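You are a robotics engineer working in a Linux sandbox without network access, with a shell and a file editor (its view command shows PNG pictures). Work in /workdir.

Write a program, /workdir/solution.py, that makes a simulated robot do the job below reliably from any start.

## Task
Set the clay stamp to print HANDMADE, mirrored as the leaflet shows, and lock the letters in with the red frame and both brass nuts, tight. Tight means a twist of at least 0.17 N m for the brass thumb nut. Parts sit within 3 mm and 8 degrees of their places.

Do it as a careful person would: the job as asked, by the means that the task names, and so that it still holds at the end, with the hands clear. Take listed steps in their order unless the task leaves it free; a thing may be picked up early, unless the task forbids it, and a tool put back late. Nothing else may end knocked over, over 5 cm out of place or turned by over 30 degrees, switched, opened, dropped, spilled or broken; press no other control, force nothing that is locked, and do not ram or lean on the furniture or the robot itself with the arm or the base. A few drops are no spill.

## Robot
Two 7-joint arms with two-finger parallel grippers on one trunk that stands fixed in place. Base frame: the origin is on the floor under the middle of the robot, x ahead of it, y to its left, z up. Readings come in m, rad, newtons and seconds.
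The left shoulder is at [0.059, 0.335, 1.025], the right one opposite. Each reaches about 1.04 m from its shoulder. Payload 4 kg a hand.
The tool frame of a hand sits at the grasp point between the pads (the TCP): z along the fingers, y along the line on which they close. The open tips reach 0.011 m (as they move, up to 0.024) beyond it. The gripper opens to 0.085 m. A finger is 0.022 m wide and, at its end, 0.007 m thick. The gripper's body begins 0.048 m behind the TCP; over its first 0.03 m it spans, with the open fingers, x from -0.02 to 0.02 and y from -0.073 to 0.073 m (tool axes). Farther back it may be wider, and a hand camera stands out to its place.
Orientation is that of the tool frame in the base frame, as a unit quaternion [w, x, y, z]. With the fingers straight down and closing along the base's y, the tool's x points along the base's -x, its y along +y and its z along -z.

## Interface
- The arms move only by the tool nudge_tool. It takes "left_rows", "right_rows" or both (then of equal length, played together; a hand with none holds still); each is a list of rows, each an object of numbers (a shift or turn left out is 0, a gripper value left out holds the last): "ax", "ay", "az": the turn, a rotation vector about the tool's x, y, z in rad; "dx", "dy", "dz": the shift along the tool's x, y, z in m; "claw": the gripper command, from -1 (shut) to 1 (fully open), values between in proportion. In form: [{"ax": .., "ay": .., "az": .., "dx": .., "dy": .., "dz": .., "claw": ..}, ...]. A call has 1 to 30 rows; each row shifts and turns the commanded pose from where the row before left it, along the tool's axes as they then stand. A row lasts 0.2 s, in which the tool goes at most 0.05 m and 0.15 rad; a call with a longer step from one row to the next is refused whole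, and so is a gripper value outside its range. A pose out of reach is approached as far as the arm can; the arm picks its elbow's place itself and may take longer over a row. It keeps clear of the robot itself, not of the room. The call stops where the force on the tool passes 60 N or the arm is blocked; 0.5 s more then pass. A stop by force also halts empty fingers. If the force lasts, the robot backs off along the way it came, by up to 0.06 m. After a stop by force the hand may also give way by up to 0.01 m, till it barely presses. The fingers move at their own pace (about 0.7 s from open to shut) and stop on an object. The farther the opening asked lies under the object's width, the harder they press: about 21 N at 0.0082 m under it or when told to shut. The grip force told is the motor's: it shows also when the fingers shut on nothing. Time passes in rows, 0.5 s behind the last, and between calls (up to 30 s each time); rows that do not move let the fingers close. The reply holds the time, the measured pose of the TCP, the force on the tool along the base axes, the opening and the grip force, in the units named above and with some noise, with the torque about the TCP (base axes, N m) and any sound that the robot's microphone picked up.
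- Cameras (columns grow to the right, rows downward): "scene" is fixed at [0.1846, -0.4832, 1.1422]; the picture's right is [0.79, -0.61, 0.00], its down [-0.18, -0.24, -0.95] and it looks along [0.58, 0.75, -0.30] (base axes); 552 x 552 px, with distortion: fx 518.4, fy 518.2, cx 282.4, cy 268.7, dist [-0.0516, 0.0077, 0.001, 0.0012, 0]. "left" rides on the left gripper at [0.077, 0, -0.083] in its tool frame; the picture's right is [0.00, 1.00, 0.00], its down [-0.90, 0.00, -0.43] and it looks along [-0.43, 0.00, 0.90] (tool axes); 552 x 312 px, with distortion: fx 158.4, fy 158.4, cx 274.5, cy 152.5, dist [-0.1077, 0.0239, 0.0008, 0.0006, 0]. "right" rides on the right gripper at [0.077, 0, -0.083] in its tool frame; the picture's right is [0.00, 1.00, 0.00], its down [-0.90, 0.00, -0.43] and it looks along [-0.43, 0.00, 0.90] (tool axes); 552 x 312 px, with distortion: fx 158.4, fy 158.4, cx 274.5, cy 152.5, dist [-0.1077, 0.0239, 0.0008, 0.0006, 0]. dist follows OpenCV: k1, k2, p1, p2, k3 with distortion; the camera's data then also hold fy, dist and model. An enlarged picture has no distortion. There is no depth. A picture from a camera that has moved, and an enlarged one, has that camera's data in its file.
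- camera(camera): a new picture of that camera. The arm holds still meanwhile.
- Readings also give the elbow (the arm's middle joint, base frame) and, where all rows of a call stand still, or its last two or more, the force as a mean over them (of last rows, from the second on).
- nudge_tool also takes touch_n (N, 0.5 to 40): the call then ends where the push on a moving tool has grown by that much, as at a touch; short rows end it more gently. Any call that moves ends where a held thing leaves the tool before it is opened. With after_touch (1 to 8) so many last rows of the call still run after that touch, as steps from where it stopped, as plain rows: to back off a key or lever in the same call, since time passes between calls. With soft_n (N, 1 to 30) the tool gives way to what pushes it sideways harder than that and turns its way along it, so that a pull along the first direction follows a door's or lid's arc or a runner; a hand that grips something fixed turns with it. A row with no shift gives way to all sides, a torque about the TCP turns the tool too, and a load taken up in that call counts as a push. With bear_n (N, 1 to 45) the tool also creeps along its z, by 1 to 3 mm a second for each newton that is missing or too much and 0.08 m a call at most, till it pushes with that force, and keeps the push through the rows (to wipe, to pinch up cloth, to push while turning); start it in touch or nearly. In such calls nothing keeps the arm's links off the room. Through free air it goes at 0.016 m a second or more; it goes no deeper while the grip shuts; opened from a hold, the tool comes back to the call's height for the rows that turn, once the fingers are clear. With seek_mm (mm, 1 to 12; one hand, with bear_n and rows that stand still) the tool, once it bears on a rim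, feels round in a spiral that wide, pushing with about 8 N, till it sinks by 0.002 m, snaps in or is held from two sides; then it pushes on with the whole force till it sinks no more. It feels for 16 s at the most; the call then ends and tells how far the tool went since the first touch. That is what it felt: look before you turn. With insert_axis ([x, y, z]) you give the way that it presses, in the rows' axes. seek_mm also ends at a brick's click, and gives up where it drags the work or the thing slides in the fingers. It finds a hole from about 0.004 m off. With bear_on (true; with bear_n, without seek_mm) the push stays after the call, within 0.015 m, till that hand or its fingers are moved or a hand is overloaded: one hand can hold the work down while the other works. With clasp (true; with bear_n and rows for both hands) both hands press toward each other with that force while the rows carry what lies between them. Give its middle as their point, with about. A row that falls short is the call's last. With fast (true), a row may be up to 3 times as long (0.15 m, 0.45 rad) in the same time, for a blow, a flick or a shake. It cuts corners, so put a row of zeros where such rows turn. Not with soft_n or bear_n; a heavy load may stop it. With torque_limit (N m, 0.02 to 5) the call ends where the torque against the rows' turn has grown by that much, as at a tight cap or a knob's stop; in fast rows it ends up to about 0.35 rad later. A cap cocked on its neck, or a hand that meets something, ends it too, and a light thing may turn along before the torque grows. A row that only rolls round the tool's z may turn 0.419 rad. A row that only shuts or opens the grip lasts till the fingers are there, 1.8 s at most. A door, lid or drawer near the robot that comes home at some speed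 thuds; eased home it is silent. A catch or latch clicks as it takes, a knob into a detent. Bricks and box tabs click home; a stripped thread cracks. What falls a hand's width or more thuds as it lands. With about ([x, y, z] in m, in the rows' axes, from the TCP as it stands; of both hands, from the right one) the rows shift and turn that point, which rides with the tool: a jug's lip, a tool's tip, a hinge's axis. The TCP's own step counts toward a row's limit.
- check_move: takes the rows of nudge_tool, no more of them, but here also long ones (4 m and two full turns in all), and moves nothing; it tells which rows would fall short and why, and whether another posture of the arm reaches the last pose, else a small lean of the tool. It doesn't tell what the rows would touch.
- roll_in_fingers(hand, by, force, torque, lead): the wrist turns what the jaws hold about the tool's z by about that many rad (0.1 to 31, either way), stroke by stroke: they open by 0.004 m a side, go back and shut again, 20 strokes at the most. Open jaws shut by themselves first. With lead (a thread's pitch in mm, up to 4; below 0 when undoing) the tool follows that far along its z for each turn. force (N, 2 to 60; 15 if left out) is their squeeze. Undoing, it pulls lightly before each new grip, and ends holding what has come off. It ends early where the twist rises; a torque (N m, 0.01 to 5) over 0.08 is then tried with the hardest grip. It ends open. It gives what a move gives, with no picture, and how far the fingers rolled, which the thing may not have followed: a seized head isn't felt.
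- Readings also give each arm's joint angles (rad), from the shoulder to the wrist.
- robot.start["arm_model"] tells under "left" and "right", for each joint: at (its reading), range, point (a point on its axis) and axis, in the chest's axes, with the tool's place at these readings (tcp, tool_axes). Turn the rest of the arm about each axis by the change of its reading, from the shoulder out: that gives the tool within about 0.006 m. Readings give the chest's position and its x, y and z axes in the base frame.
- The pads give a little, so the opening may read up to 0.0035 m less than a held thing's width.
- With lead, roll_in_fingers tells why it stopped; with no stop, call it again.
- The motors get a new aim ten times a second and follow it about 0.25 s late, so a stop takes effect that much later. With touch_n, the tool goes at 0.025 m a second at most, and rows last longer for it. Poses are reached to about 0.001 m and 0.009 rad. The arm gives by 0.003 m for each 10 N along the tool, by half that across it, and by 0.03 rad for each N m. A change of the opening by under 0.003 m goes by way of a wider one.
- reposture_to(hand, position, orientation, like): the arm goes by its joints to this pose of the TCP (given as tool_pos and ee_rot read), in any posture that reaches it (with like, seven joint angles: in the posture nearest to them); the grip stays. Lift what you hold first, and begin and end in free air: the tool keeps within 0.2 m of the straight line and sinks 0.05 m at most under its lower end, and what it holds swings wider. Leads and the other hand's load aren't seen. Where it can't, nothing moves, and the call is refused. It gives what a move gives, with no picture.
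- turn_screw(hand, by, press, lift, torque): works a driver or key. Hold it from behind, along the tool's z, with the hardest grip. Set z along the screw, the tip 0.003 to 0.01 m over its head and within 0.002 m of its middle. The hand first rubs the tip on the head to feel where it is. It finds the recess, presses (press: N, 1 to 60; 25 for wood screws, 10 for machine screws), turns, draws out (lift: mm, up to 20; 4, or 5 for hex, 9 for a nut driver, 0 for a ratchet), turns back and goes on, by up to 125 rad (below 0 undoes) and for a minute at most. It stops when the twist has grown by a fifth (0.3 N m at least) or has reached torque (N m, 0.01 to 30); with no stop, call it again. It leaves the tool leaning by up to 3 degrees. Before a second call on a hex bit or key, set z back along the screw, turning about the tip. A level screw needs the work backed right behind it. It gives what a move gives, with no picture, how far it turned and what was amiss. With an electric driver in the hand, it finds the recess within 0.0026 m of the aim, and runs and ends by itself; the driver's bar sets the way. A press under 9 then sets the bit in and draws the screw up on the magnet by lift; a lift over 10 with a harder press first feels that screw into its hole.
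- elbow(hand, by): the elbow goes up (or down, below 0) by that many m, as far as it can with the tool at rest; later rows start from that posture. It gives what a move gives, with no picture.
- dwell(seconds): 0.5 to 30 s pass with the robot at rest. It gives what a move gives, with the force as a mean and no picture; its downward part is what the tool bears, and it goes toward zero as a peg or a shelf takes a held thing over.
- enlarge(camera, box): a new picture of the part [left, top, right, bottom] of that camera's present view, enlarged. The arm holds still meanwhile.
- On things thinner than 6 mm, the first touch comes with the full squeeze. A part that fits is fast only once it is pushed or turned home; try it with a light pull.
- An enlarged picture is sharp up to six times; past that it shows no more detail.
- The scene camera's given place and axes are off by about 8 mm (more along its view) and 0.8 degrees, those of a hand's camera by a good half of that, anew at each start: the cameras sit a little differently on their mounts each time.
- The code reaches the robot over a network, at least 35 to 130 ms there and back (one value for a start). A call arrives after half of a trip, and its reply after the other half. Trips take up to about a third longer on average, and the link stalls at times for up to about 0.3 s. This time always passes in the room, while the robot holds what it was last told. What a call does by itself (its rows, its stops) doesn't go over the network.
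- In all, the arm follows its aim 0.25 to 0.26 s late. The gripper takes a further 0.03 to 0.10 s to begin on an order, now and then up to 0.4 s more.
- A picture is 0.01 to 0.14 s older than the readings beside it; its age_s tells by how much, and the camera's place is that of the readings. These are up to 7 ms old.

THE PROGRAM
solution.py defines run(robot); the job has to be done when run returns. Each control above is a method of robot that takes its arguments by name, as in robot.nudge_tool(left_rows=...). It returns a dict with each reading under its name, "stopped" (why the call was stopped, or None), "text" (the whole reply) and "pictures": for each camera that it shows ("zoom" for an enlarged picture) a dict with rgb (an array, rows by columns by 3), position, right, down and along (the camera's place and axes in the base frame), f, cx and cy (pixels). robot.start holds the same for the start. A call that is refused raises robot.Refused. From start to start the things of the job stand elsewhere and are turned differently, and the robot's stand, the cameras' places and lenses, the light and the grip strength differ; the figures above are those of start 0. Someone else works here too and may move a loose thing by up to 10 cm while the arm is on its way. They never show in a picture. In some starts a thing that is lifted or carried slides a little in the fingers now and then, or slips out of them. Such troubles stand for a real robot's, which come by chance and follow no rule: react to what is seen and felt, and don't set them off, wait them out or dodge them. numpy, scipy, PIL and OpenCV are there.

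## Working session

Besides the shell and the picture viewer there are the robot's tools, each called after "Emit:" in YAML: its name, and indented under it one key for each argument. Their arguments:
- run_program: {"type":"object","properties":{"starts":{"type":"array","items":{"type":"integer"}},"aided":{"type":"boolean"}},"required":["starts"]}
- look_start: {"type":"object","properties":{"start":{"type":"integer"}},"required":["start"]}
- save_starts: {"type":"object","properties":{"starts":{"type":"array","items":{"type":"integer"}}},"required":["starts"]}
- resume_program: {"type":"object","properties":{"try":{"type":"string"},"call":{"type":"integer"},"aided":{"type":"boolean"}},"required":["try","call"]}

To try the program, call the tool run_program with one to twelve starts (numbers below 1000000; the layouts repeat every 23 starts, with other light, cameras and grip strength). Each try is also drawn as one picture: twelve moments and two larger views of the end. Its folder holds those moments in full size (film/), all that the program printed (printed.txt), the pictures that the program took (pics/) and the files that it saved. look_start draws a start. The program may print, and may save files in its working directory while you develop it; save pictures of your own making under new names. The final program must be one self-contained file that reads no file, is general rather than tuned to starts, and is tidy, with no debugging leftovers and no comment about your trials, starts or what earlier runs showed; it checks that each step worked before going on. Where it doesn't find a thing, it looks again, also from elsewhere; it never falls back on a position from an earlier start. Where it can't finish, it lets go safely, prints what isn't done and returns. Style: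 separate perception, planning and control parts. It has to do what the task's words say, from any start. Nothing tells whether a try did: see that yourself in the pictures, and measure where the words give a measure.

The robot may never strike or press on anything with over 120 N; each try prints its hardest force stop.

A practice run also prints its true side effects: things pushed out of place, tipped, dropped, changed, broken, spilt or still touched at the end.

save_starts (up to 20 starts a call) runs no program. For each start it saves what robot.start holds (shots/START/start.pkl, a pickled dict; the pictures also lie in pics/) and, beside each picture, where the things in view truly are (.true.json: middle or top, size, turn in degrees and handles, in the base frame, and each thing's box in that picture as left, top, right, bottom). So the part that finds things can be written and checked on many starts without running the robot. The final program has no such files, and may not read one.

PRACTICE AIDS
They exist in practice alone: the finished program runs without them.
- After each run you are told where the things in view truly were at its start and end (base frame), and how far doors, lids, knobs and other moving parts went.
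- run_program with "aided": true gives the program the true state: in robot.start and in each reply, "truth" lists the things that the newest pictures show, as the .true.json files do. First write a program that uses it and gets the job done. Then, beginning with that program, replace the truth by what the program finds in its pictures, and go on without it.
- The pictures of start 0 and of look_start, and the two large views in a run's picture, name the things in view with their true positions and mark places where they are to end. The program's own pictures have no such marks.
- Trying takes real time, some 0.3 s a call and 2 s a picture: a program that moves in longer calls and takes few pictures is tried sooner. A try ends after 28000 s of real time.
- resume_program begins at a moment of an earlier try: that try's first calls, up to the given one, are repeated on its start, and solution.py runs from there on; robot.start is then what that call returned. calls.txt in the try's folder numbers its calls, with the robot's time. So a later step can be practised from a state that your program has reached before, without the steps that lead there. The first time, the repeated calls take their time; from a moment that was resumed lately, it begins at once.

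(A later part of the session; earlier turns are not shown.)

```bash
cd /workdir; ls; ls src dev runs | head -100; wc -l src/*.py; cat src/a_head.py src/c_planning.py
```

```text
dev
pics
runs
shots
solution.py
src
src_ctx4a
start0
dev:
_tail.py
base.py
build.py
calib1.py
calib2.py
calib3.py
collect.py
ed.py
hook.py
kin.py
look1.py
look2.py
m0.npy
m1.npy
m2.npy
mont.py
off.py
postest.py
reach.py
res.py
sh.py
t1.py
t10.py
t11.py
t12.py
t13.py
t2.py
t3.py
t4.py
t5.py
t6.py
t7.py
t8.py
t9.py
x1.py

runs:
002_start1
004_start0
005_start0
006_start0
007_start0
008_start0
009_start0
010_start0
011_start11
011_start12
011_start19
011_start22
011_start3
011_start4
012_start4
013_start4
014_start4
015_start4
016_start4
017_start4
018_start1
018_start2
018_start5
018_start6
018_start7
018_start8
019_start13
019_start16
019_start20
019_start5
019_start8
019_start9
020_start9
021_start9
022_start9
023_start9
024_start9
025_start0
025_start1
025_start10
025_start2
025_start3
025_start4
026_start2
027_start0
027_start1
027_start10
027_start14
027_start15
027_start17
027_start18
027_start21
027_start22
027_start3
027_start5
027_start9

src:
a_head.py
b_perception.py
c_planning.py
d_control.py
  147 src/a_head.py
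  395 src/b_perception.py
  223 src/c_planning.py
  210 src/d_control.py
  323 src/e_looking.py
  362 src/f_job.py
 1660 total
"""Set the clay stamp to print HANDMADE and lock the letters in with the frame and both nuts.

The left arm does the work, guided by its hand camera. Lengths are in m, angles in rad and
poses are 4 x 4 matrices in the base frame.
"""
from collections import namedtuple
from functools import lru_cache

import cv2
import numpy as np
from scipy import ndimage
from scipy.optimize import least_squares
from scipy.spatial.transform import Rotation

MM = 0.001
DEG = np.pi / 180
UP = np.array([0.0, 0.0, 1.0])

WORD = "HANDMADE"

# The parts. Each has its origin in the middle of its underside.
# A block's y runs to the top of its letter; the x of holder, frame and tray is their long side.
TABLE_HEIGHT = 0.74
BLOCK_WIDTH, BODY_DEPTH, FOOT_DEPTH = 16 * MM, 20 * MM, 28 * MM
BLOCK_HEIGHT, FOOT_HEIGHT, GLYPH_RELIEF = 30.5 * MM, 5 * MM, 2.4 * MM
GLYPH_SIZE, STROKE_RADIUS = np.array([10.47, 14.0]) * MM, 1.4 * MM
HOLDER_SIZE = np.array([256, 46, 13]) * MM
POCKET_SIZE, POCKET_PITCH = np.array([17.4, 29.4, 5]) * MM, 19 * MM
STUD_OFFSET, STUD_RADIUS, STUD_TOP = 112 * MM, 3 * MM, 29.5 * MM
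FRAME_SIZE, WINDOW_SIZE = np.array([256, 42, 5]) * MM, np.array([152.4, 21.8]) * MM
FRAME_HOLE_RADIUS, REST_HEIGHT = 3.85 * MM, 14 * MM
NUT_RADIUS, NUT_HEIGHT, THREAD_PITCH = 12.5 * MM, 12 * MM, 1 * MM
NUT_LEAD_IN, TIGHT = 4.5 * MM, 0.17
TRAY_SIZE, TRAY_FLOOR, RIM_WIDTH = np.array([290, 145, 11]) * MM, 4.7 * MM, 6 * MM

# Centre lines of the letters' strokes in a unit square, as they print.
FONT = {
    "H": [[(0, 0), (0, 1)], [(1, 0), (1, 1)], [(0, .5), (1, .5)]],
    "A": [[(0, 0), (.5, 1), (1, 0)], [(.16, .3), (.84, .3)]],
    "N": [[(0, 0), (0, 1), (1, 0), (1, 1)]],
    "D": [[(0, 0), (0, 1), (.6, 1), (1, .75), (1, .25), (.6, 0), (0, 0)]],
    "M": [[(0, 0), (0, 1), (.5, .35), (1, 1), (1, 0)]],
    "E": [[(1, 1), (0, 1), (0, 0), (1, 0)], [(0, .5), (.8, .5)]],
    "K": [[(0, 0), (0, 1)], [(0, .4), (1, 1)], [(.3, .58), (1, 0)]],
    "T": [[(0, 1), (1, 1)], [(.5, 1), (.5, 0)]],
}
SAME_UPSIDE_DOWN = "HN"

# The robot. The "tip" is the point between the ends of the nearly shut fingers.
TIP_BEYOND_TCP = 24 * MM
WRIST_BEHIND_TIP = 333.5 * MM
SHOULDER_ON_CHEST = np.array([0.059, 0.335, 0.0])
WRIST_REACH = 0.727
AZIMUTH_RANGE = (-172 * DEG, 135 * DEG)
ELBOW_LIMIT, ELBOW_SWING = 0.44, 0.12
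FINGER_HALF_WIDTH = 11 * MM
FULL_OPENING = 85 * MM
CAMERA_TILT = 25.5 * DEG
HOME_PLACE, HOME_JOINTS = (0.40, 0.28, 1.05), (0.14, 0.08, 0.0, 1.68, 0.0, 1.38, 1.43)
PARKING_PLACE = (0.28, -0.20, 1.15)
TRAVEL_HEIGHT = 66 * MM

# Views for calibrating the camera: place along the tray, azimuth and lean in degrees, distance.
CALIBRATION_VIEWS = [(-0.07, 0, 25.5, 0.165), (0.07, 0, 25.5, 0.165), (-0.04, 70, 10, 0.16), (0.0, 0, 45, 0.18),
                     (0.03, -30, 0, 0.15), (0.04, -75, 40, 0.18), (0.06, -90, 25.5, 0.155), (-0.06, -90, 25.5, 0.155),
                     (0.0, -165, 0, 0.15), (0.0, -90, 25.5, 0.26)]


class Trouble(Exception):
    """A step did not work out."""


# ---------------------------------------------------------------- geometry

def turn(x=0.0, y=0.0, z=0.0):
    return Rotation.from_rotvec([x, y, z]).as_matrix()


def rotation_vector(matrix):
    return Rotation.from_matrix(matrix).as_rotvec()


def pose(position=(0, 0, 0), rotation=np.eye(3)):
    result = np.eye(4)
    result[:3, :3], result[:3, 3] = rotation, position
    return result


def level_pose(position, yaw):
    return pose(position, turn(z=yaw))


def raised(p, height):
    return pose(height * UP) @ p


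def at_height(p, height):
    return raised(p, height - p[2, 3])


def small_motion(twist):
    return pose(twist[:3], turn(*twist[3:]))


def place_of(p):
    return p[:3, 3].copy()


def yaw_of(p):
    return np.arctan2(p[1, 0], p[0, 0])


def tilt_of(p):
    return np.arccos(np.clip(p[2, 2], -1, 1))


def apply(p, points):
    return np.asarray(points) @ p[:3, :3].T + p[:3, 3]


def inverse(p):
    return np.linalg.inv(p)


def wrap(angle, period=2 * np.pi):
    return (angle + period / 2) % period - period / 2


def flat_distance(a, b):
    return float(np.hypot(a[0] - b[0], a[1] - b[1]))


class Posture(namedtuple("Posture", "azimuth lean roll", defaults=(0.0, 0.0))):
    """How the hand is held: the camera's side points to the azimuth, the fingers lean toward
    that side about the closing line, and roll tips the closing line out of the level."""

    def rotation(self):
        return turn(z=self.azimuth) @ turn(x=self.roll) @ turn(y=-self.lean) @ np.diag([1.0, -1.0, -1.0])

    @staticmethod
    def of(tip, near=sum(AZIMUTH_RANGE) / 2):
        azimuth = near + wrap(np.arctan2(tip[1, 1], tip[0, 1]) + np.pi / 2 - near)
        ahead, aside, up = turn(z=-azimuth) @ tip[:3, 2]
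        return Posture(azimuth, np.arctan2(ahead, np.hypot(aside, up)), np.arctan2(aside, -up))

    def at(self, position):
        return pose(position, self.rotation())


# ---------------------------------------------------------------- planning

class Scene:
    """What is known of the things on the table."""

    def __init__(self):
        self.table = TABLE_HEIGHT
        self.tray = self.holder = self.frame = None
        self.blocks, self.nuts = [], []
        self.filled, self.nuts_on = 0, set()
        self.frame_on = False

    def floor_at(self, point):
        for part, size, height in ((self.tray, TRAY_SIZE, TRAY_FLOOR), (self.holder, HOLDER_SIZE, HOLDER_SIZE[2])):
            if part is not None and (np.abs(apply(inverse(part), point)[:2]) < size[:2] / 2).all():
                return self.table + height
        return self.table

    def pocket(self, index):
        return self.holder @ pocket_pose(index)

    def set_blocks(self):
        return [self.pocket(index) for index in range(self.filled)]

    def strays(self):
        """The loose blocks on the holder or close beside it."""
        near = HOLDER_SIZE[:2] / 2 + 0.02
        return [b for b in self.blocks if (np.abs(place_of(inverse(self.holder) @ b.pose)[:2]) < near).all()]

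    def frame_seat(self):
        return self.holder @ pose([0, 0, HOLDER_SIZE[2]])

    def nut_seat(self, side):
        return self.frame @ pose([side * STUD_OFFSET, 0, FRAME_SIZE[2]])

    def note_block(self, block):
        self.forget_block(block)
        self.blocks.append(block)

    def forget_block(self, block):
        self.blocks = [b for b in self.blocks if flat_distance(place_of(b.pose), place_of(block.pose)) > 12 * MM]

    def obstacles(self, apart_from=None):
        """Things as (pose of the underside, size), leaving out the one at the given pose."""
        things = []
        for p in [block.pose for block in self.blocks] + self.set_blocks():
            things += [(p, [BLOCK_WIDTH, BODY_DEPTH, BLOCK_HEIGHT]), (p, [BLOCK_WIDTH, FOOT_DEPTH, FOOT_HEIGHT])]
        things += [(nut, [2 * NUT_RADIUS, 2 * NUT_RADIUS, NUT_HEIGHT]) for nut in self.nuts]
        if self.frame is not None and not self.frame_on:
            things.append((self.frame, FRAME_SIZE))
        if self.holder is not None:
            things.append((self.holder, HOLDER_SIZE))
            things += [(self.holder @ pose([side * STUD_OFFSET, 0, 0]), [2 * STUD_RADIUS] * 2 + [STUD_TOP])
                       for side in (-1, 1)]
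        if self.tray is not None:
            for side in (-1, 1):
                things.append((self.tray @ pose([side * (TRAY_SIZE[0] - RIM_WIDTH) / 2, 0, 0]), [RIM_WIDTH, *TRAY_SIZE[1:]]))
                things.append((self.tray @ pose([0, side * (TRAY_SIZE[1] - RIM_WIDTH) / 2, 0]), [TRAY_SIZE[0], RIM_WIDTH, TRAY_SIZE[2]]))
        if apart_from is not None:
            things = [(p, size) for p, size in things if flat_distance(place_of(p), place_of(apart_from)) > 4 * MM]
        return [(p, np.array(size)) for p, size in things]


@lru_cache(None)
def gripper_points(opening):
    """Points on the fingers and the gripper's body, in the tip's frame."""
    points = []
    for back, thickness, half_width in np.array([(0, 7.5, 11), (4, 7.5, 11), (8, 8, 11), (14, 12, 11), (20, 14, 11),
                                                 (27, 14, 11), (34, 26, 14), (42, 32, 19), (52, 42, 20), (72, 58, 20)]) * MM:
        for out in np.linspace(0, thickness, int(thickness / (4 * MM)) + 2):
            for x in np.linspace(-half_width, half_width, 7):
                points += [(x, side * (opening / 2 + out), -back) for side in (-1, 1)]
    return np.array(points)


def clearance(points, obstacles):
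    """How far the points, coming down from above, stay from the obstacles."""
    least = np.inf
    for p, size in obstacles:
        local = apply(inverse(p), points)
        outside = np.c_[np.abs(local[:, :2]) - size[:2] / 2, local[:, 2] - size[2]]
        least = min(least, (np.linalg.norm(np.maximum(outside, 0), axis=1) + np.minimum(outside.max(1), 0)).min())
    return least


def slab_points(p, size):
    x, y = (np.linspace(-s / 2, s / 2, int(s / (5 * MM)) + 2) for s in size[:2])
    return apply(p, np.stack(np.broadcast_arrays(x[None], y[:, None], 0.0), -1).reshape(-1, 3))


Grasp = namedtuple("Grasp", "tip opening width")
Strokes = namedtuple("Strokes", "lean start end")


class Planner:
    """Chooses grasps and postures that the arm reaches and that clear the things about."""

    LEANS = np.array([25.5, 20, 30, 15, 35, 10, 40, 5, 0]) * DEG

    def __init__(self, scene, shoulder):
        self.scene, self.shoulder = scene, shoulder

    def reaches(self, tip, rise=0.035):
        wrists = [apply(tip, [0, 0, -WRIST_BEHIND_TIP]) + height * UP for height in (0, rise)]
        within = all(np.linalg.norm(wrist - self.shoulder) < WRIST_REACH for wrist in wrists)
        return within and AZIMUTH_RANGE[0] <= Posture.of(tip).azimuth <= AZIMUTH_RANGE[1]

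    def room(self, grasp, target):
        return clearance(apply(grasp.tip, gripper_points(grasp.opening)), self.scene.obstacles(target))

    @staticmethod
    def block_grasp(block, quarter, lean, play):
        """Above the foot, and set back so that the pads miss the neighbour in the holder."""
        width = BLOCK_WIDTH if quarter % 2 else BODY_DEPTH
        back = FINGER_HALF_WIDTH * np.cos(lean) - 8.7 * MM
        height = FOOT_HEIGHT + 3 * MM + FINGER_HALF_WIDTH * np.sin(lean)
        turned = block @ level_pose([0, 0, 0], quarter * np.pi / 2)
        return Grasp(turned @ Posture(0, lean).at([-back, 0, height]), width + 2 * play, width)

    def grasp_for_pocket(self, block, index):
        """A grasp with which the block can go straight into its pocket, if there is one."""
        goal = self.scene.pocket(index)
        for play in (6 * MM, 3 * MM):
            for lean in self.LEANS:
                grasp = self.block_grasp(block, 0, lean, play)
                if self.reaches(grasp.tip) and self.reaches(goal @ inverse(block) @ grasp.tip) \
                        and self.room(grasp, block) > 2 * MM:
                    return grasp
        return None

    def grasp_to_move(self, block, goal):
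        """The roomiest grasp with which the block can be stood down at the goal."""
        grasps = [self.block_grasp(block, quarter, lean, play)
                  for play in (6 * MM, 3 * MM) for lean in (10 * DEG, 0, 20 * DEG, 30 * DEG, 40 * DEG) for quarter in range(4)]
        grasps = [g for g in grasps if self.reaches(g.tip) and self.reaches(goal @ inverse(block) @ g.tip)]
        return max(grasps, key=lambda g: min(self.room(g, block), 3 * MM), default=None)

    def free_spot(self, near):
        """A place on the tray with room all round, turned like the holder."""
        tray = self.scene.tray
        spots = slab_points(tray @ pose([0, 0, TRAY_FLOOR]), TRAY_SIZE - 0.06)[::2]
        others = [place_of(p) for p in [b.pose for b in self.scene.blocks] + self.scene.nuts]
        room = [min([flat_distance(spot, other) for other in others] + [0.05]) for spot in spots]
        best = np.argmax(np.array(room) - 0.02 * np.linalg.norm(spots - near, axis=1))
        return level_pose(spots[best], yaw_of(self.scene.holder))

    def frame_grasp(self, frame):
        """A level grasp across the frame's middle with which it can go onto the holder, if there is one."""
        under = min(frame[2, 3] - self.scene.floor_at(place_of(frame)) - MM, 2.5 * MM)
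        for lean in np.arange(0, 26, 2.5) * DEG:
            for way in (frame, frame @ level_pose([0, 0, 0], np.pi)):
                height = FINGER_HALF_WIDTH * np.sin(lean) - under
                grasp = Grasp(way @ Posture(0, lean).at([0, 0, height]), FRAME_SIZE[1] + 10 * MM, FRAME_SIZE[1])
                placed = self.scene.frame_seat() @ inverse(way) @ grasp.tip
                if self.reaches(grasp.tip) and self.reaches(placed, rise=0.05) and self.room(grasp, frame) > 0.5 * MM:
                    return grasp, way
        return None, frame

    def rail_grasp(self, frame, goal):
        """The least tilted grasp on one of the frame's rails with which it can be laid at the goal."""
        rail, middle = (FRAME_SIZE[1] - WINDOW_SIZE[1]) / 2, (FRAME_SIZE[1] + WINDOW_SIZE[1]) / 4
        for roll in np.arange(0, 46, 1.5) * DEG:
            for way in (frame, frame @ level_pose([0, 0, 0], np.pi)):
                for side in (1, -1):
                    tip = way @ Posture(0, 0, side * roll).at([0, -side * middle, FRAME_SIZE[2] / 2]) @ pose([0, 0, 3.5 * MM])
                    grasp = Grasp(tip, 20 * MM, rail * np.cos(roll) + FRAME_SIZE[2] * np.sin(roll))
                    if self.reaches(tip) and self.reaches(goal @ inverse(way) @ tip) and self.room(grasp, frame) > MM:
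                        return grasp, way
        return None, frame

    def free_lane(self):
        """Where the frame can lie across the tray's rims, within easy reach."""
        tray = self.scene.tray
        taller = [(p, size) for p, size in self.scene.obstacles(self.scene.frame)
                  if p[2, 3] + size[2] > tray[2, 3] + TRAY_SIZE[2] + 0.5 * MM]
        lanes = [tray @ level_pose([along, -45 * MM, TRAY_SIZE[2]], np.pi / 2) for along in np.arange(-90, 91, 10) * MM]

        def merit(lane):
            ends = clearance(slab_points(lane, FRAME_SIZE), taller)
            middle = clearance(slab_points(lane, [0.04, 0.09]), taller)
            return min(ends, 0.01) + min(middle, 0.02) + 0.01 * lane[1, 3]

        return max(lanes, key=merit)

    @staticmethod
    def nut_tip(nut, azimuth, lean):
        """The tip's pose with the pads on the nut's rim, their lower corners just above its underside."""
        height = 1.5 * MM + FINGER_HALF_WIDTH * np.sin(lean)
        return level_pose(place_of(nut), azimuth) @ Posture(0, lean).at([7 * MM * np.sin(lean), 0, height])

    def nut_grasp(self, nut, seat):
        """A grasp on a loose nut, and the azimuth at which it can then be set on its stud."""
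        away, onward = (self.bearing(place_of(p)) for p in (nut, seat))
        for lean in (25 * DEG, 35 * DEG, 45 * DEG):
            for aside in np.array([0, -20, 20, -40, 40, -60, 60, -90, 90]) * DEG:
                grasp = Grasp(self.nut_tip(nut, away + aside, lean), 2 * NUT_RADIUS + 14 * MM, 2 * NUT_RADIUS)
                if self.reaches(grasp.tip) and self.reaches(self.nut_tip(seat, onward, lean)) and self.room(grasp, nut) > 2 * MM:
                    return grasp, onward
        raise Trouble("there is no way to grip the nut")

    def strokes(self, seat):
        """The least lean with which a nut can be given a good turn, and the azimuths between which."""
        away, steps = self.bearing(place_of(seat)), np.arange(5, 200, 5) * DEG
        for lean in np.arange(0, 46, 5) * DEG:
            def room(way):
                reached = [self.reaches(self.nut_tip(seat, away + way * step, lean), rise=0.012) for step in steps]
                return steps[0] * (reached + [False]).index(False)
            if room(1) + room(-1) >= 105 * DEG:
                return Strokes(lean, away + room(1), away - room(-1))
        raise Trouble("the stud is out of reach")

    def bearing(self, point):
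        return np.arctan2(*(point - self.shoulder)[1::-1])

    def viewpoint(self, point, height, camera, postures):
        """A tip pose that puts the camera straight above the point."""
        for posture in postures:
            tip = posture.at(point + height * UP - posture.rotation() @ place_of(camera))
            if self.reaches(tip, rise=0):
                return tip
        raise Trouble("the camera cannot get over the place")
```

```bash
cd /workdir; cat src/d_control.py
```

```text
# ---------------------------------------------------------------- control: the arm and its camera

class Hand:
    """Moves one hand about its tip, always starting from the measured pose."""

    ROW_STEP, ROW_TURN, ROWS_PER_CALL, ROWS_PER_LEG, HOP = 0.04, 0.13, 30, 5, 2.5 * MM

    def __init__(self, robot, side):
        self.robot, self.side = robot, side
        self.reading = robot.start
        self.shoulder = np.array(robot.start["chest position"]) + SHOULDER_ON_CHEST @ np.array(robot.start["chest axes"])

    def value(self, name):
        return np.array(self.reading[f"{self.side}_{name}"], dtype=float)

    @property
    def tip(self):
        w, x, y, z = self.value("ee_rot")
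        axes = Rotation.from_quat([x, y, z, w]).as_matrix()
        return pose(self.value("tool_pos") + TIP_BEYOND_TCP * axes[:, 2], axes)

    @property
    def position(self):
        return place_of(self.tip)

    @property
    def opening(self):
        return float(self.value("gripper_width"))

    def twist(self, axis):
        """The torque on the hand about an upright axis."""
        return (self.value("wrist_torque") + np.cross(self.value("tool_pos") - axis, self.value("ft_force")))[2]

    def call(self, control, **arguments):
        try:
            self.reading = control(**arguments)
        except self.robot.Refused as refusal:
            raise Trouble(f"the robot refused a move ({refusal})")

    def send(self, rows, **limits):
        """Plays the rows; tells whether they were cut short."""
        for first in range(0, len(rows), self.ROWS_PER_CALL):
            part = {f"{self.side}_rows": rows[first:first + self.ROWS_PER_CALL]}
            self.call(self.robot.nudge_tool, **part, **limits)
            if self.reading["stopped"]:
                return True
        return False

    @staticmethod
    def rows_along(path):
        rows = []
        to_tcp = pose([0, 0, -TIP_BEYOND_TCP])
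        for before, after in zip(path, path[1:]):
            step = inverse(before @ to_tcp) @ after @ to_tcp
            numbers = np.r_[place_of(step), rotation_vector(step[:3, :3])]
            rows.append(dict(zip(("dx", "dy", "dz", "ax", "ay", "az"), map(float, numbers))))
        return rows

    def line(self, goal, step):
        start = self.tip
        angles = np.array(Posture.of(start))
        change, shift = np.array(Posture.of(goal)) - angles, place_of(goal) - place_of(start)
        swing = np.hypot(abs(change[0]) + 0.5 * abs(change[1]) * abs(np.sin(angles[2])), np.linalg.norm(change[1:]))
        count = int(np.ceil(max(np.linalg.norm(shift) / step, swing / self.ROW_TURN, 1)))
        return [Posture(*(angles + t * change)).at(place_of(start) + t * shift) for t in np.linspace(0, 1, count + 1)]

    def move(self, goal, opening=None, step=ROW_STEP, rest=0, **limits):
        """Takes the tip straight to a pose; tells whether the move was cut short."""
        rows = self.rows_along(self.line(goal, step))
        if opening is not None:
            rows[0]["claw"] = self.claw(opening)
        return self.send(rows + [{"dx": 0.0}] * rest, **limits)

    def go_home(self):
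        """Brings the arm into a posture from which every joint has room to turn either way."""
        self.move(at_height(self.tip, max(self.position[2], HOME_PLACE[2] - 0.1)))
        self.move(pose(HOME_PLACE, self.tip[:3, :3]))
        tcp = Posture(-np.pi / 2).at(HOME_PLACE) @ pose([0, 0, -TIP_BEYOND_TCP])
        x, y, z, w = map(float, Rotation.from_matrix(tcp[:3, :3]).as_quat())
        self.call(self.robot.reposture_to, hand=self.side, position=place_of(tcp).tolist(),
                  orientation=[w, x, y, z], like=list(HOME_JOINTS))
        print("home", self.value("joint angles"), self.reading["time_s"], self.reading["stopped"])  # DEV

    def tuck_elbow(self):
        """Raises an elbow that has swung out toward the wall or in toward the trunk."""
        elbow, wrist = self.value("elbow"), apply(self.tip, [0, 0, -WRIST_BEHIND_TIP])
        inward = np.cross(wrist - self.shoulder, UP)
        if elbow[1] > ELBOW_LIMIT or (elbow - self.shoulder) @ inward > ELBOW_SWING * np.linalg.norm(inward):
            self.call(self.robot.elbow, hand=self.side, by=0.2)
            print("   tuck", elbow, self.value("elbow"), self.reading["time_s"], self.reading["stopped"])  # DEV

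    def fly(self, goal, opening=None, step=ROW_STEP, rest=0):
        """Takes the tip to a pose through free air, in legs with an eye on the elbow."""
        path = self.line(goal, step)
        legs = int(np.ceil((len(path) - 1) / self.ROWS_PER_LEG))
        for leg in range(1, legs + 1):
            self.tuck_elbow()
            aim = path[leg * (len(path) - 1) // legs]
            if self.move(aim, opening, step, rest * (leg == legs)):
                raise Trouble(f"a move was cut short ({self.reading['stopped']})")
            miss = inverse(aim) @ self.tip
            if np.linalg.norm(place_of(miss)) > 0.02 or np.linalg.norm(rotation_vector(miss[:3, :3])) > 0.1:
                raise Trouble("the arm fell short of a pose")

    def shift(self, offset, step=ROW_STEP, **limits):
        """Adds a shift to the commanded pose; tells whether the move was cut short."""
        count = int(np.ceil(max(np.linalg.norm(offset) / step, 1)))
        dx, dy, dz = map(float, self.tip[:3, :3].T @ offset / count)
        return self.send([{"dx": dx, "dy": dy, "dz": dz}] * count, **limits)

    def settle(self, goal, sideways=0.6 * MM, upward=0.8 * MM, angles=(0.015, 0.015, 0.015), tries=16):
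        """Corrects the pose until it is measured to be right; tells whether it is.

        The joints move in steps and ignore tiny commands, so each correction includes a small hop."""
        for attempt in range(tries + 1):
            now = self.tip
            offset = place_of(goal) - place_of(now)
            twist = rotation_vector(goal[:3, :3] @ now[:3, :3].T)
            miss = max(np.hypot(*offset[:2]) / sideways, abs(offset[2]) / upward, *np.abs(twist) / angles)
            if miss < 1 + max(2 * attempt / tries - 1, 0):
                return True
            if attempt == tries or np.linalg.norm(offset) > 0.03 or np.linalg.norm(twist) > 0.1:
                return False
            gain = max(0.8 / (1 + 0.5 * attempt), 0.35)
            aim = pose(place_of(now) + gain * offset, turn(*(gain * twist)) @ now[:3, :3])
            if self.send(self.rows_along([now, raised(aim, self.HOP), aim])):
                return False

    def lower(self, height, step=2 * MM, touch=3):
        """Goes down until the tip is at the height or something is touched; tells which."""
        return self.shift((height - self.position[2]) * UP, step=step, touch_n=touch)

    def press(self, force, **options):
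        """Presses straight down; with seek_mm it feels round in a spiral for a way in."""
        down = [float(v) for v in self.tip[:3, :3].T @ -UP]
        self.send([{"dx": 0.0}] * 3, bear_n=force, insert_axis=down, **options)
        print("  press", options, str(self.reading["stopped"])[29:75], self.reading.get("the left tool went since the first touch"), self.position[2].round(4), self.value("ft_force"))  # DEV

    def feel_in(self, height, slack):
        """Works the load down into its seat, where the tip is at the height; tells whether it got there."""
        self.lower(height - 4 * MM)
        for options in ({}, {"seek_mm": 1.5}, {"seek_mm": 3}):
            if self.position[2] > height + slack:
                self.press(5, **options)
        print("  felt", round(1e3 * (self.position[2] - height), 1))  # DEV
        return height - 3.3 * MM < self.position[2] < height + slack

    def rise_to(self, height):
        if self.position[2] < height:
            self.shift((height - self.position[2]) * UP, step=0.012)

    def swing(self, axis, angle, lead=0.0, step=ROW_TURN, **limits):
        """Turns the hand about an upright axis, rising by the lead for each turn; tells whether it was cut short."""
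        start, count = self.tip, int(np.ceil(abs(angle) / step))
        path = [level_pose(axis + lead * part / (2 * np.pi) * UP, part) @ pose(-axis) @ start
                for part in np.linspace(0, angle, count + 1)]
        return self.send(self.rows_along(path), **limits)

    @staticmethod
    def claw(opening):
        return float(np.clip(2 * opening / FULL_OPENING - 1, -1, 1))

    def open(self, opening):
        self.send([{"claw": self.claw(opening)}])

    def shut(self):
        self.send([{"claw": -1.0}])
        return self.opening


class Camera:
    """Takes enlarged pictures with the hand's camera."""

    def __init__(self, robot, hand):
        self.robot, self.hand = robot, hand
        self.lens = robot.start["pictures"][hand.side]
        self.mounts = [inverse(hand.tip) @ told_pose(self.lens)]
        self.mount_error, self.white = np.eye(4), None

    @property
    def told_mount(self):
        mean = np.mean(self.mounts, axis=0)
        return pose(place_of(mean), Rotation.from_matrix(mean[:3, :3]).as_matrix())

    @property
    def mount(self):
        return self.told_mount @ self.mount_error

    def tip_at(self, view):
        return view.told @ inverse(self.told_mount)

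    def snap(self, points, margin=0.0):
        """A picture enlarged to the points and a margin round them."""
        local = apply(inverse(self.hand.tip @ self.mount), np.atleast_2d(points))
        local = np.concatenate([local + margin * np.array(side) for side in ((1, 0, 0), (-1, 0, 0), (0, 1, 0), (0, -1, 0))])
        lens = self.lens
        flat = np.clip(local[:, :2] / np.maximum(local[:, 2:], 0.02), -1.6, 1.6)
        square = (flat ** 2).sum(1, keepdims=True)
        pixels = flat * (1 + lens["dist"][0] * square + lens["dist"][1] * square ** 2) * lens["f"] + [lens["cx"], lens["cy"]]
        size = np.array(lens["rgb"].shape[1::-1])
        half = size / 2 * np.clip((np.ptp(pixels, axis=0) / size).max(), 1 / 6, 0.8)
        middle = np.clip((pixels.min(0) + pixels.max(0)) / 2, half, size - half)
        box = [int(round(edge)) for edge in np.r_[middle - half, middle + half]]
        picture = self.robot.enlarge(camera=self.hand.side, box=box)["pictures"]["zoom"]
        self.mounts.append(inverse(self.hand.tip) @ told_pose(picture))
        if self.white is None:
            self.white = white_of(picture)
        return View(picture, gripper_boxes(self.hand.tip, self.hand.opening), self.mount_error, self.white)
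```

```bash
cd /workdir; cat src/f_job.py
```

```text
# ---------------------------------------------------------------- control: the job

def travel(hand, goal, safe_height, **options):
    """Goes to a pose without sweeping low over the table."""
    if flat_distance(hand.position, place_of(goal)) > 5 * MM:
        if hand.position[2] < safe_height - 3 * MM:
            hand.fly(at_height(hand.tip, safe_height), step=0.015)
        if goal[2, 3] < safe_height - 3 * MM:
            hand.fly(at_height(goal, safe_height), **options)
    hand.fly(goal, **options)


STOP_AT_TROUBLE = False  # DEV
Load = namedtuple("Load", "model freedom hold width origin")


class Job:
    ATTEMPTS, CARRY_STEP, NUT_PLAY = 5, 0.02, 5.5 * MM

    def __init__(self, robot):
        self.robot = robot
        self.hand = Hand(robot, "left")
        self.camera = Camera(robot, self.hand)
        self.scene = Scene()
        self.planner = Planner(self.scene, self.hand.shoulder)
        self.lookout = Lookout(self.hand, self.camera, self.scene, self.planner)
        self.load = None

    @property
    def safe_height(self):
        return self.scene.table + TRAVEL_HEIGHT

    def prepare(self, again):
        if not again:
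            Hand(self.robot, "right").move(Posture(-np.pi).at(PARKING_PLACE))
            self.hand.go_home()
        self.lookout.survey()
        print("mount", (1e3 * np.r_[place_of(self.camera.mount_error), rotation_vector(self.camera.mount_error[:3, :3])]).round(1), "table", round(self.scene.table, 4), "".join(b.letter for b in self.scene.blocks))  # DEV

    # -- picking up and putting down

    def pick(self, grasp, model, target, freedom=UNTURNED):
        """Grips the thing at the target pose and measures how it sits in the fingers."""
        hand = self.hand
        before = grasp.tip @ pose([0, 0, -0.012]) if abs(Posture.of(grasp.tip).roll) > 3 * DEG else raised(grasp.tip, 0.012)
        travel(hand, at_height(before, self.safe_height), self.safe_height, opening=grasp.opening)
        if hand.move(before, step=5 * MM, touch_n=4) or hand.move(grasp.tip, step=4 * MM, touch_n=4):
            raise Trouble("the fingers met something on the way down")
        hand.settle(grasp.tip, 0.8 * MM, 0.7 * MM, tries=6)
        if abs(hand.shut() - grasp.width) > 3 * MM:
            hand.open(grasp.opening)
            raise Trouble("the fingers did not close on the part")
        squared = wrap(Posture.of(hand.tip).azimuth - yaw_of(target), np.pi / 2)
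        guess = inverse(hand.tip) @ target @ level_pose([0, 0, 0], squared)
        guess[1, 3] = (inverse(grasp.tip) @ target)[1, 3]
        self.load = Load(model, freedom, guess, hand.opening, target)
        self.check_hold(4 * MM)

    def check_grip(self):
        if abs(self.hand.opening - self.load.width) > 3 * MM:
            raise Trouble("the part has slipped out")

    def check_hold(self, tolerance):
        """Makes sure that the load still sits about where it was gripped, and notes just where."""
        self.check_grip()
        load = self.load
        fit = self.lookout.measure_held(load.model, load.hold, load.freedom)
        print("  slide", (1e3 * place_of(inverse(load.hold) @ fit.pose)).round(2), round(1e3 * yaw_of(inverse(load.hold) @ fit.pose), 1), round(fit.agreement, 2), self.hand.opening)  # DEV
        if fit.agreement < 0.35 or np.linalg.norm(place_of(fit.pose) - place_of(load.hold)) > tolerance:
            raise Trouble("the part has slid in the fingers")
        if load.freedom is UNTURNED:
            fit.pose[1, 3] = load.hold[1, 3]
        self.load = load._replace(hold=fit.pose)

    def tip_for(self, goal):
        return goal @ inverse(self.load.hold)

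    def release(self, play=3.5 * MM):
        hand = self.hand
        hand.open(self.load.width + 2 * play)
        self.load = None
        hand.rise_to(self.safe_height)

    def carry(self, goal, **options):
        travel(self.hand, goal, self.safe_height, step=self.CARRY_STEP, **options)
        self.check_grip()

    def stand_down(self, goal, play=6 * MM):
        tip = self.tip_for(goal)
        self.carry(at_height(tip, self.safe_height))
        self.hand.lower(tip[2, 3] - 8 * MM, step=3 * MM)
        self.release(play)

    def touch_down(self, rest):
        """Rests the load for a moment at a pose, to feel how far it has slid down in the fingers."""
        hand, tip = self.hand, self.tip_for(rest)
        self.carry(at_height(tip, self.safe_height))
        if hand.move(raised(tip, 10 * MM), step=5 * MM, touch_n=4):
            raise Trouble("the part met something on the way down")
        touched = hand.lower(tip[2, 3] - 5 * MM, step=1.5 * MM)
        self.check_grip()
        if not touched:
            return False
        print("  touch", round(1e3 * (hand.position[2] - tip[2, 3]), 1))  # DEV
        self.load = self.load._replace(hold=inverse(hand.tip) @ at_height(hand.tip @ self.load.hold, rest[2, 3]))
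        return True

    def insert(self, mouth, depth, beside):
        """Sinks the load from the mouth of its seat by the depth; tells whether it went in."""
        hand = self.hand
        if not self.touch_down(mouth @ pose(beside)):
            return False
        hand.shift(6 * MM * UP, step=3 * MM)
        self.check_hold(3 * MM)
        level = self.tip_for(mouth)
        hand.move(raised(level, 6 * MM), step=5 * MM)
        hand.settle(raised(level, 6 * MM), 0.45 * MM, MM, tries=5)
        seated = hand.feel_in(level[2, 3] - depth, 2 * MM)
        self.check_grip()
        return seated

    # -- the letters

    def set_aside(self, block):
        """Stands a block on a free spot of the tray, turned as it will be needed."""
        goal = self.planner.free_spot(place_of(block.pose))
        grasp = self.planner.grasp_to_move(block.pose, goal)
        if not grasp:
            raise Trouble(f"there is no way to grip the letter {block.letter}")
        self.pick(grasp, glyph_model(block.letter), block.pose)
        self.scene.forget_block(block)
        self.stand_down(goal)
        self.scene.note_block(Block(block.letter, goal))

    def clear_holder(self):
        """Takes stray blocks off the holder."""
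        for block in self.scene.strays():
            if seen := self.lookout.inspect_block(block):
                self.set_aside(self.lookout.readable(seen))

    def fetch_block(self, index):
        """Picks up the block for a pocket, first standing it elsewhere if it cannot be gripped as needed."""
        letter = WORD[index]
        for _ in range(3):
            block = self.lookout.find_block(letter)
            if grasp := self.planner.grasp_for_pocket(block.pose, index):
                self.pick(grasp, glyph_model(letter), block.pose)
                return self.scene.forget_block(block)
            self.set_aside(block)
        raise Trouble(f"there is no way to grip the letter {letter}")

    def look_at_pocket(self, index):
        hand, scene, lookout = self.hand, self.scene, self.lookout
        for _ in range(3):
            rim = raised(scene.pocket(index), POCKET_SIZE[2])
            tip = at_height(self.tip_for(rim), self.safe_height)
            eye = place_of(tip @ self.camera.mount)
            self.carry(pose([*(place_of(rim) - eye)[:2], 0]) @ tip, rest=2)
            view = self.camera.snap(place_of(rim), 0.034)
            if lookout.measure_pocket(view, index, [block_box(hand.tip @ self.load.hold)]):
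                return
            scene.holder, = lookout.search("holder", place_of(scene.holder), lookout.sight_holder)
        raise Trouble("the pocket could not be made out")

    def insert_block(self, index):
        for _ in range(3):
            self.look_at_pocket(index)
            if self.insert(raised(self.scene.pocket(index), POCKET_SIZE[2]), POCKET_SIZE[2], [-POCKET_PITCH / 2, 0, 0]):
                return self.release()
        raise Trouble("the block would not go into its pocket")

    def set_letter(self, index, again):
        if again:
            self.lookout.survey_blocks()
        if not (again and self.lookout.letter_sits(index)):
            self.clear_holder()
            self.fetch_block(index)
            self.insert_block(index)
            if not self.lookout.letter_sits(index):
                raise Trouble("the block does not sit in its pocket")
        self.scene.forget_block(Block(WORD[index], self.scene.pocket(index)))
        self.scene.filled = index + 1

    # -- the frame

    def fetch_frame(self):
        """Picks up the frame, first bringing it nearer if it cannot be gripped level where it is."""
        scene, lookout, planner = self.scene, self.lookout, self.planner
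        for _ in range(3):
            frame = lookout.find_frame()
            if tilt_of(frame) < 1.5 * DEG:
                frame = level_pose(place_of(frame), yaw_of(frame))
            grasp, way = planner.frame_grasp(frame)
            if grasp:
                lookout.find_row()
                print("  grasp", np.degrees(Posture.of(grasp.tip)).round(1))  # DEV
                return self.pick(grasp, frame_model(), way, AT_ANY_HEIGHT)
            lane = planner.free_lane()
            grasp, way = planner.rail_grasp(frame, lane)
            if not grasp:
                break
            print("  rail", np.degrees(Posture.of(grasp.tip)).round(1), place_of(lane))  # DEV
            self.pick(grasp, frame_model(), way, AT_ANY_HEIGHT)
            self.stand_down(lane, 3.5 * MM)
            scene.frame = lane
        raise Trouble("there is no way to grip the frame")

    def lay_frame(self):
        hand, seat = self.hand, self.scene.frame_seat()
        letters_top = BLOCK_HEIGHT - POCKET_SIZE[2]
        self.carry(at_height(self.tip_for(seat), self.safe_height))
        if hand.move(raised(self.tip_for(seat), letters_top + 7 * MM), step=4 * MM, touch_n=3, rest=2):
            raise Trouble("the frame met something on the way down")
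        self.check_hold(6 * MM)
        seated = self.tip_for(seat)
        hand.move(raised(seated, letters_top + MM), step=4 * MM)
        ok = hand.settle(raised(seated, letters_top + MM), 0.3 * MM, MM, (0.01, 0.01, 0.002))
        print("  hover", ok, self.off(seat))  # DEV
        if not hand.feel_in(seated[2, 3], 7 * MM):
            raise Trouble("the frame would not go over the letters")
        self.release(5 * MM)

    def fit_frame(self, again):
        if not (again and self.lookout.frame_sits()):
            self.fetch_frame()
            self.lay_frame()
            if not self.lookout.frame_sits():
                raise Trouble("the frame does not lie on the holder")
        self.scene.frame_on = True

    # -- the nuts

    def start_nut(self, side):
        """Sets a loose nut on a stud and gives it a first turn."""
        hand, scene = self.hand, self.scene
        nut = self.lookout.find_nut(place_of(scene.nut_seat(side)))
        grasp, azimuth = self.planner.nut_grasp(nut, scene.nut_seat(side))
        self.pick(grasp, nut_model(), level_pose(place_of(nut), Posture.of(grasp.tip).azimuth))
        for _ in range(3):
            self.lookout.find_stud(side, [Posture.of(grasp.tip)._replace(azimuth=azimuth)], self.load.hold)
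            top = level_pose([*scene.nut_seat(side)[:2, 3], scene.table + STUD_TOP], azimuth)
            if self.insert(top, NUT_LEAD_IN, [0, 7.5 * MM, 0]):
                hand.swing(place_of(hand.tip @ self.load.hold), -30 * DEG, THREAD_PITCH)
                return self.release(self.NUT_PLAY)
        raise Trouble("the nut would not go onto its stud")

    def grip_nut(self, nut, strokes):
        """Takes a new grip on a nut, at the start of a stroke."""
        hand = self.hand
        hand.open(2 * (NUT_RADIUS + self.NUT_PLAY))
        hand.tuck_elbow()
        if hand.move(self.planner.nut_tip(nut, strokes.start, strokes.lean)) or abs(hand.shut() - 2 * NUT_RADIUS) > 3 * MM:
            raise Trouble("the fingers missed the nut")

    def tighten(self, axis, sweep):
        """Turns a snug nut in small steps, reading the twist after each; tells whether it is tight.

        A weak grip slips before the twist is ample; then the nut is turned on for a good while."""
        twists, step = [], 3 * DEG
        while len(twists) * step < min(sweep, 120 * DEG):
            self.hand.swing(axis, -step, THREAD_PITCH, step / 2)
            twists.append(self.hand.twist(axis))
            firm = [i for i, twist in enumerate(twists) if twist > TIGHT + 0.01]
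            if len(firm) >= 3 and (twists[-1] > 1.6 * TIGHT or (len(twists) - firm[0]) * step > 45 * DEG):
                print("  twists", np.round(twists, 2), self.hand.value("grip_force"))  # DEV
                return True
            if len(twists) * step > 35 * DEG and max(twists) < TIGHT / 2:
                break
        print("  twists NOT", np.round(twists, 2), self.hand.value("grip_force"))  # DEV
        return False

    def screw_down(self, nut, seat):
        """Turns a nut stroke by stroke until it is tight."""
        hand, strokes = self.hand, self.planner.strokes(seat)
        print("  strokes", np.degrees(strokes).round())  # DEV
        tip = self.planner.nut_tip(nut, strokes.start, strokes.lean)
        travel(hand, at_height(tip, self.safe_height), self.safe_height, opening=2 * (NUT_RADIUS + self.NUT_PLAY))
        if hand.move(tip, step=5 * MM, touch_n=4):
            raise Trouble("the fingers met something on the way down")
        sweep, snug = strokes.start - strokes.end, 0
        for _ in range(int(8 * 2 * np.pi / sweep) + 3):
            self.grip_nut(nut, strokes)
            resisted = hand.swing(place_of(nut), -sweep, THREAD_PITCH, torque_limit=0.1)
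            turned = strokes.start - Posture.of(hand.tip).azimuth
            nut = at_height(nut, max(nut[2, 3] - turned / (2 * np.pi) * THREAD_PITCH, seat[2, 3]))
            if resisted:
                print("  resisted", _, round(turned / DEG), round(1e3 * (nut[2, 3] - seat[2, 3]), 1))  # DEV
                self.grip_nut(nut, strokes)
                if self.tighten(place_of(nut), sweep):
                    hand.open(2 * (NUT_RADIUS + self.NUT_PLAY))
                    return hand.rise_to(self.safe_height)
                snug += 1
                if snug == 4:
                    break
        raise Trouble("the nut does not get tight")

    def fit_nut(self, side, again):
        scene, lookout = self.scene, self.lookout
        nut = lookout.nut_on_stud(side) if again else None
        if nut is None:
            self.start_nut(side)
            nut = lookout.nut_on_stud(side)
        if nut is None:
            raise Trouble("the nut is not on its stud")
        scene.nuts_on.add(side)
        self.screw_down(nut, scene.nut_seat(side))
        nut = lookout.nut_on_stud(side)
        if nut is None or nut[2, 3] - scene.nut_seat(side)[2, 3] > 1.5 * MM:
            raise Trouble("the nut is not down on the frame")

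    def off(self, goal):  # DEV
        d = inverse(goal) @ self.hand.tip @ self.load.hold  # DEV
        return (1e3 * np.r_[place_of(d), rotation_vector(d[:3, :3])]).round(1)  # DEV

    # -- the whole job

    def let_go(self):
        """Gets the hand empty and clear, putting what it still holds back where it came from."""
        hand, load = self.hand, self.load
        if load and abs(hand.opening - load.width) < 3 * MM:
            hand.rise_to(self.safe_height)
            self.stand_down(load.origin, 3.5 * MM)
        self.load = None
        hand.open(hand.opening + 7 * MM)
        hand.rise_to(self.safe_height)

    def attempt(self, name, step, *arguments):
        for earlier in range(self.ATTEMPTS):
            try:
                if earlier:
                    self.let_go()
                    self.hand.go_home()
                step(*arguments, again=earlier > 0)
                print(f"{name}: done at {self.hand.reading['time_s']:.0f} s")
                return True
            except Trouble as trouble:
                print(f"{name}: {trouble}")
                if STOP_AT_TROUBLE: raise  # DEV
        return False

    def steps(self):
        letters = [(f"letter {index + 1} ({letter})", self.set_letter, index) for index, letter in enumerate(WORD)]
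        nuts = [("left nut", self.fit_nut, -1), ("right nut", self.fit_nut, 1)]
        return [("survey", self.prepare), *letters, ("frame", self.fit_frame), *nuts]

    def withdraw(self):
        try:
            self.let_go()
            self.hand.rise_to(self.safe_height + 0.12)
        except Trouble as trouble:
            print(f"withdrawing: {trouble}")


def run(robot):
    job = Job(robot)
    steps = job.steps()
    while steps and job.attempt(*steps[0]):
        steps.pop(0)
    job.withdraw()
    print("Not done: " + ", ".join(step[0] for step in steps) if steps else "The stamp is set and locked.")
```

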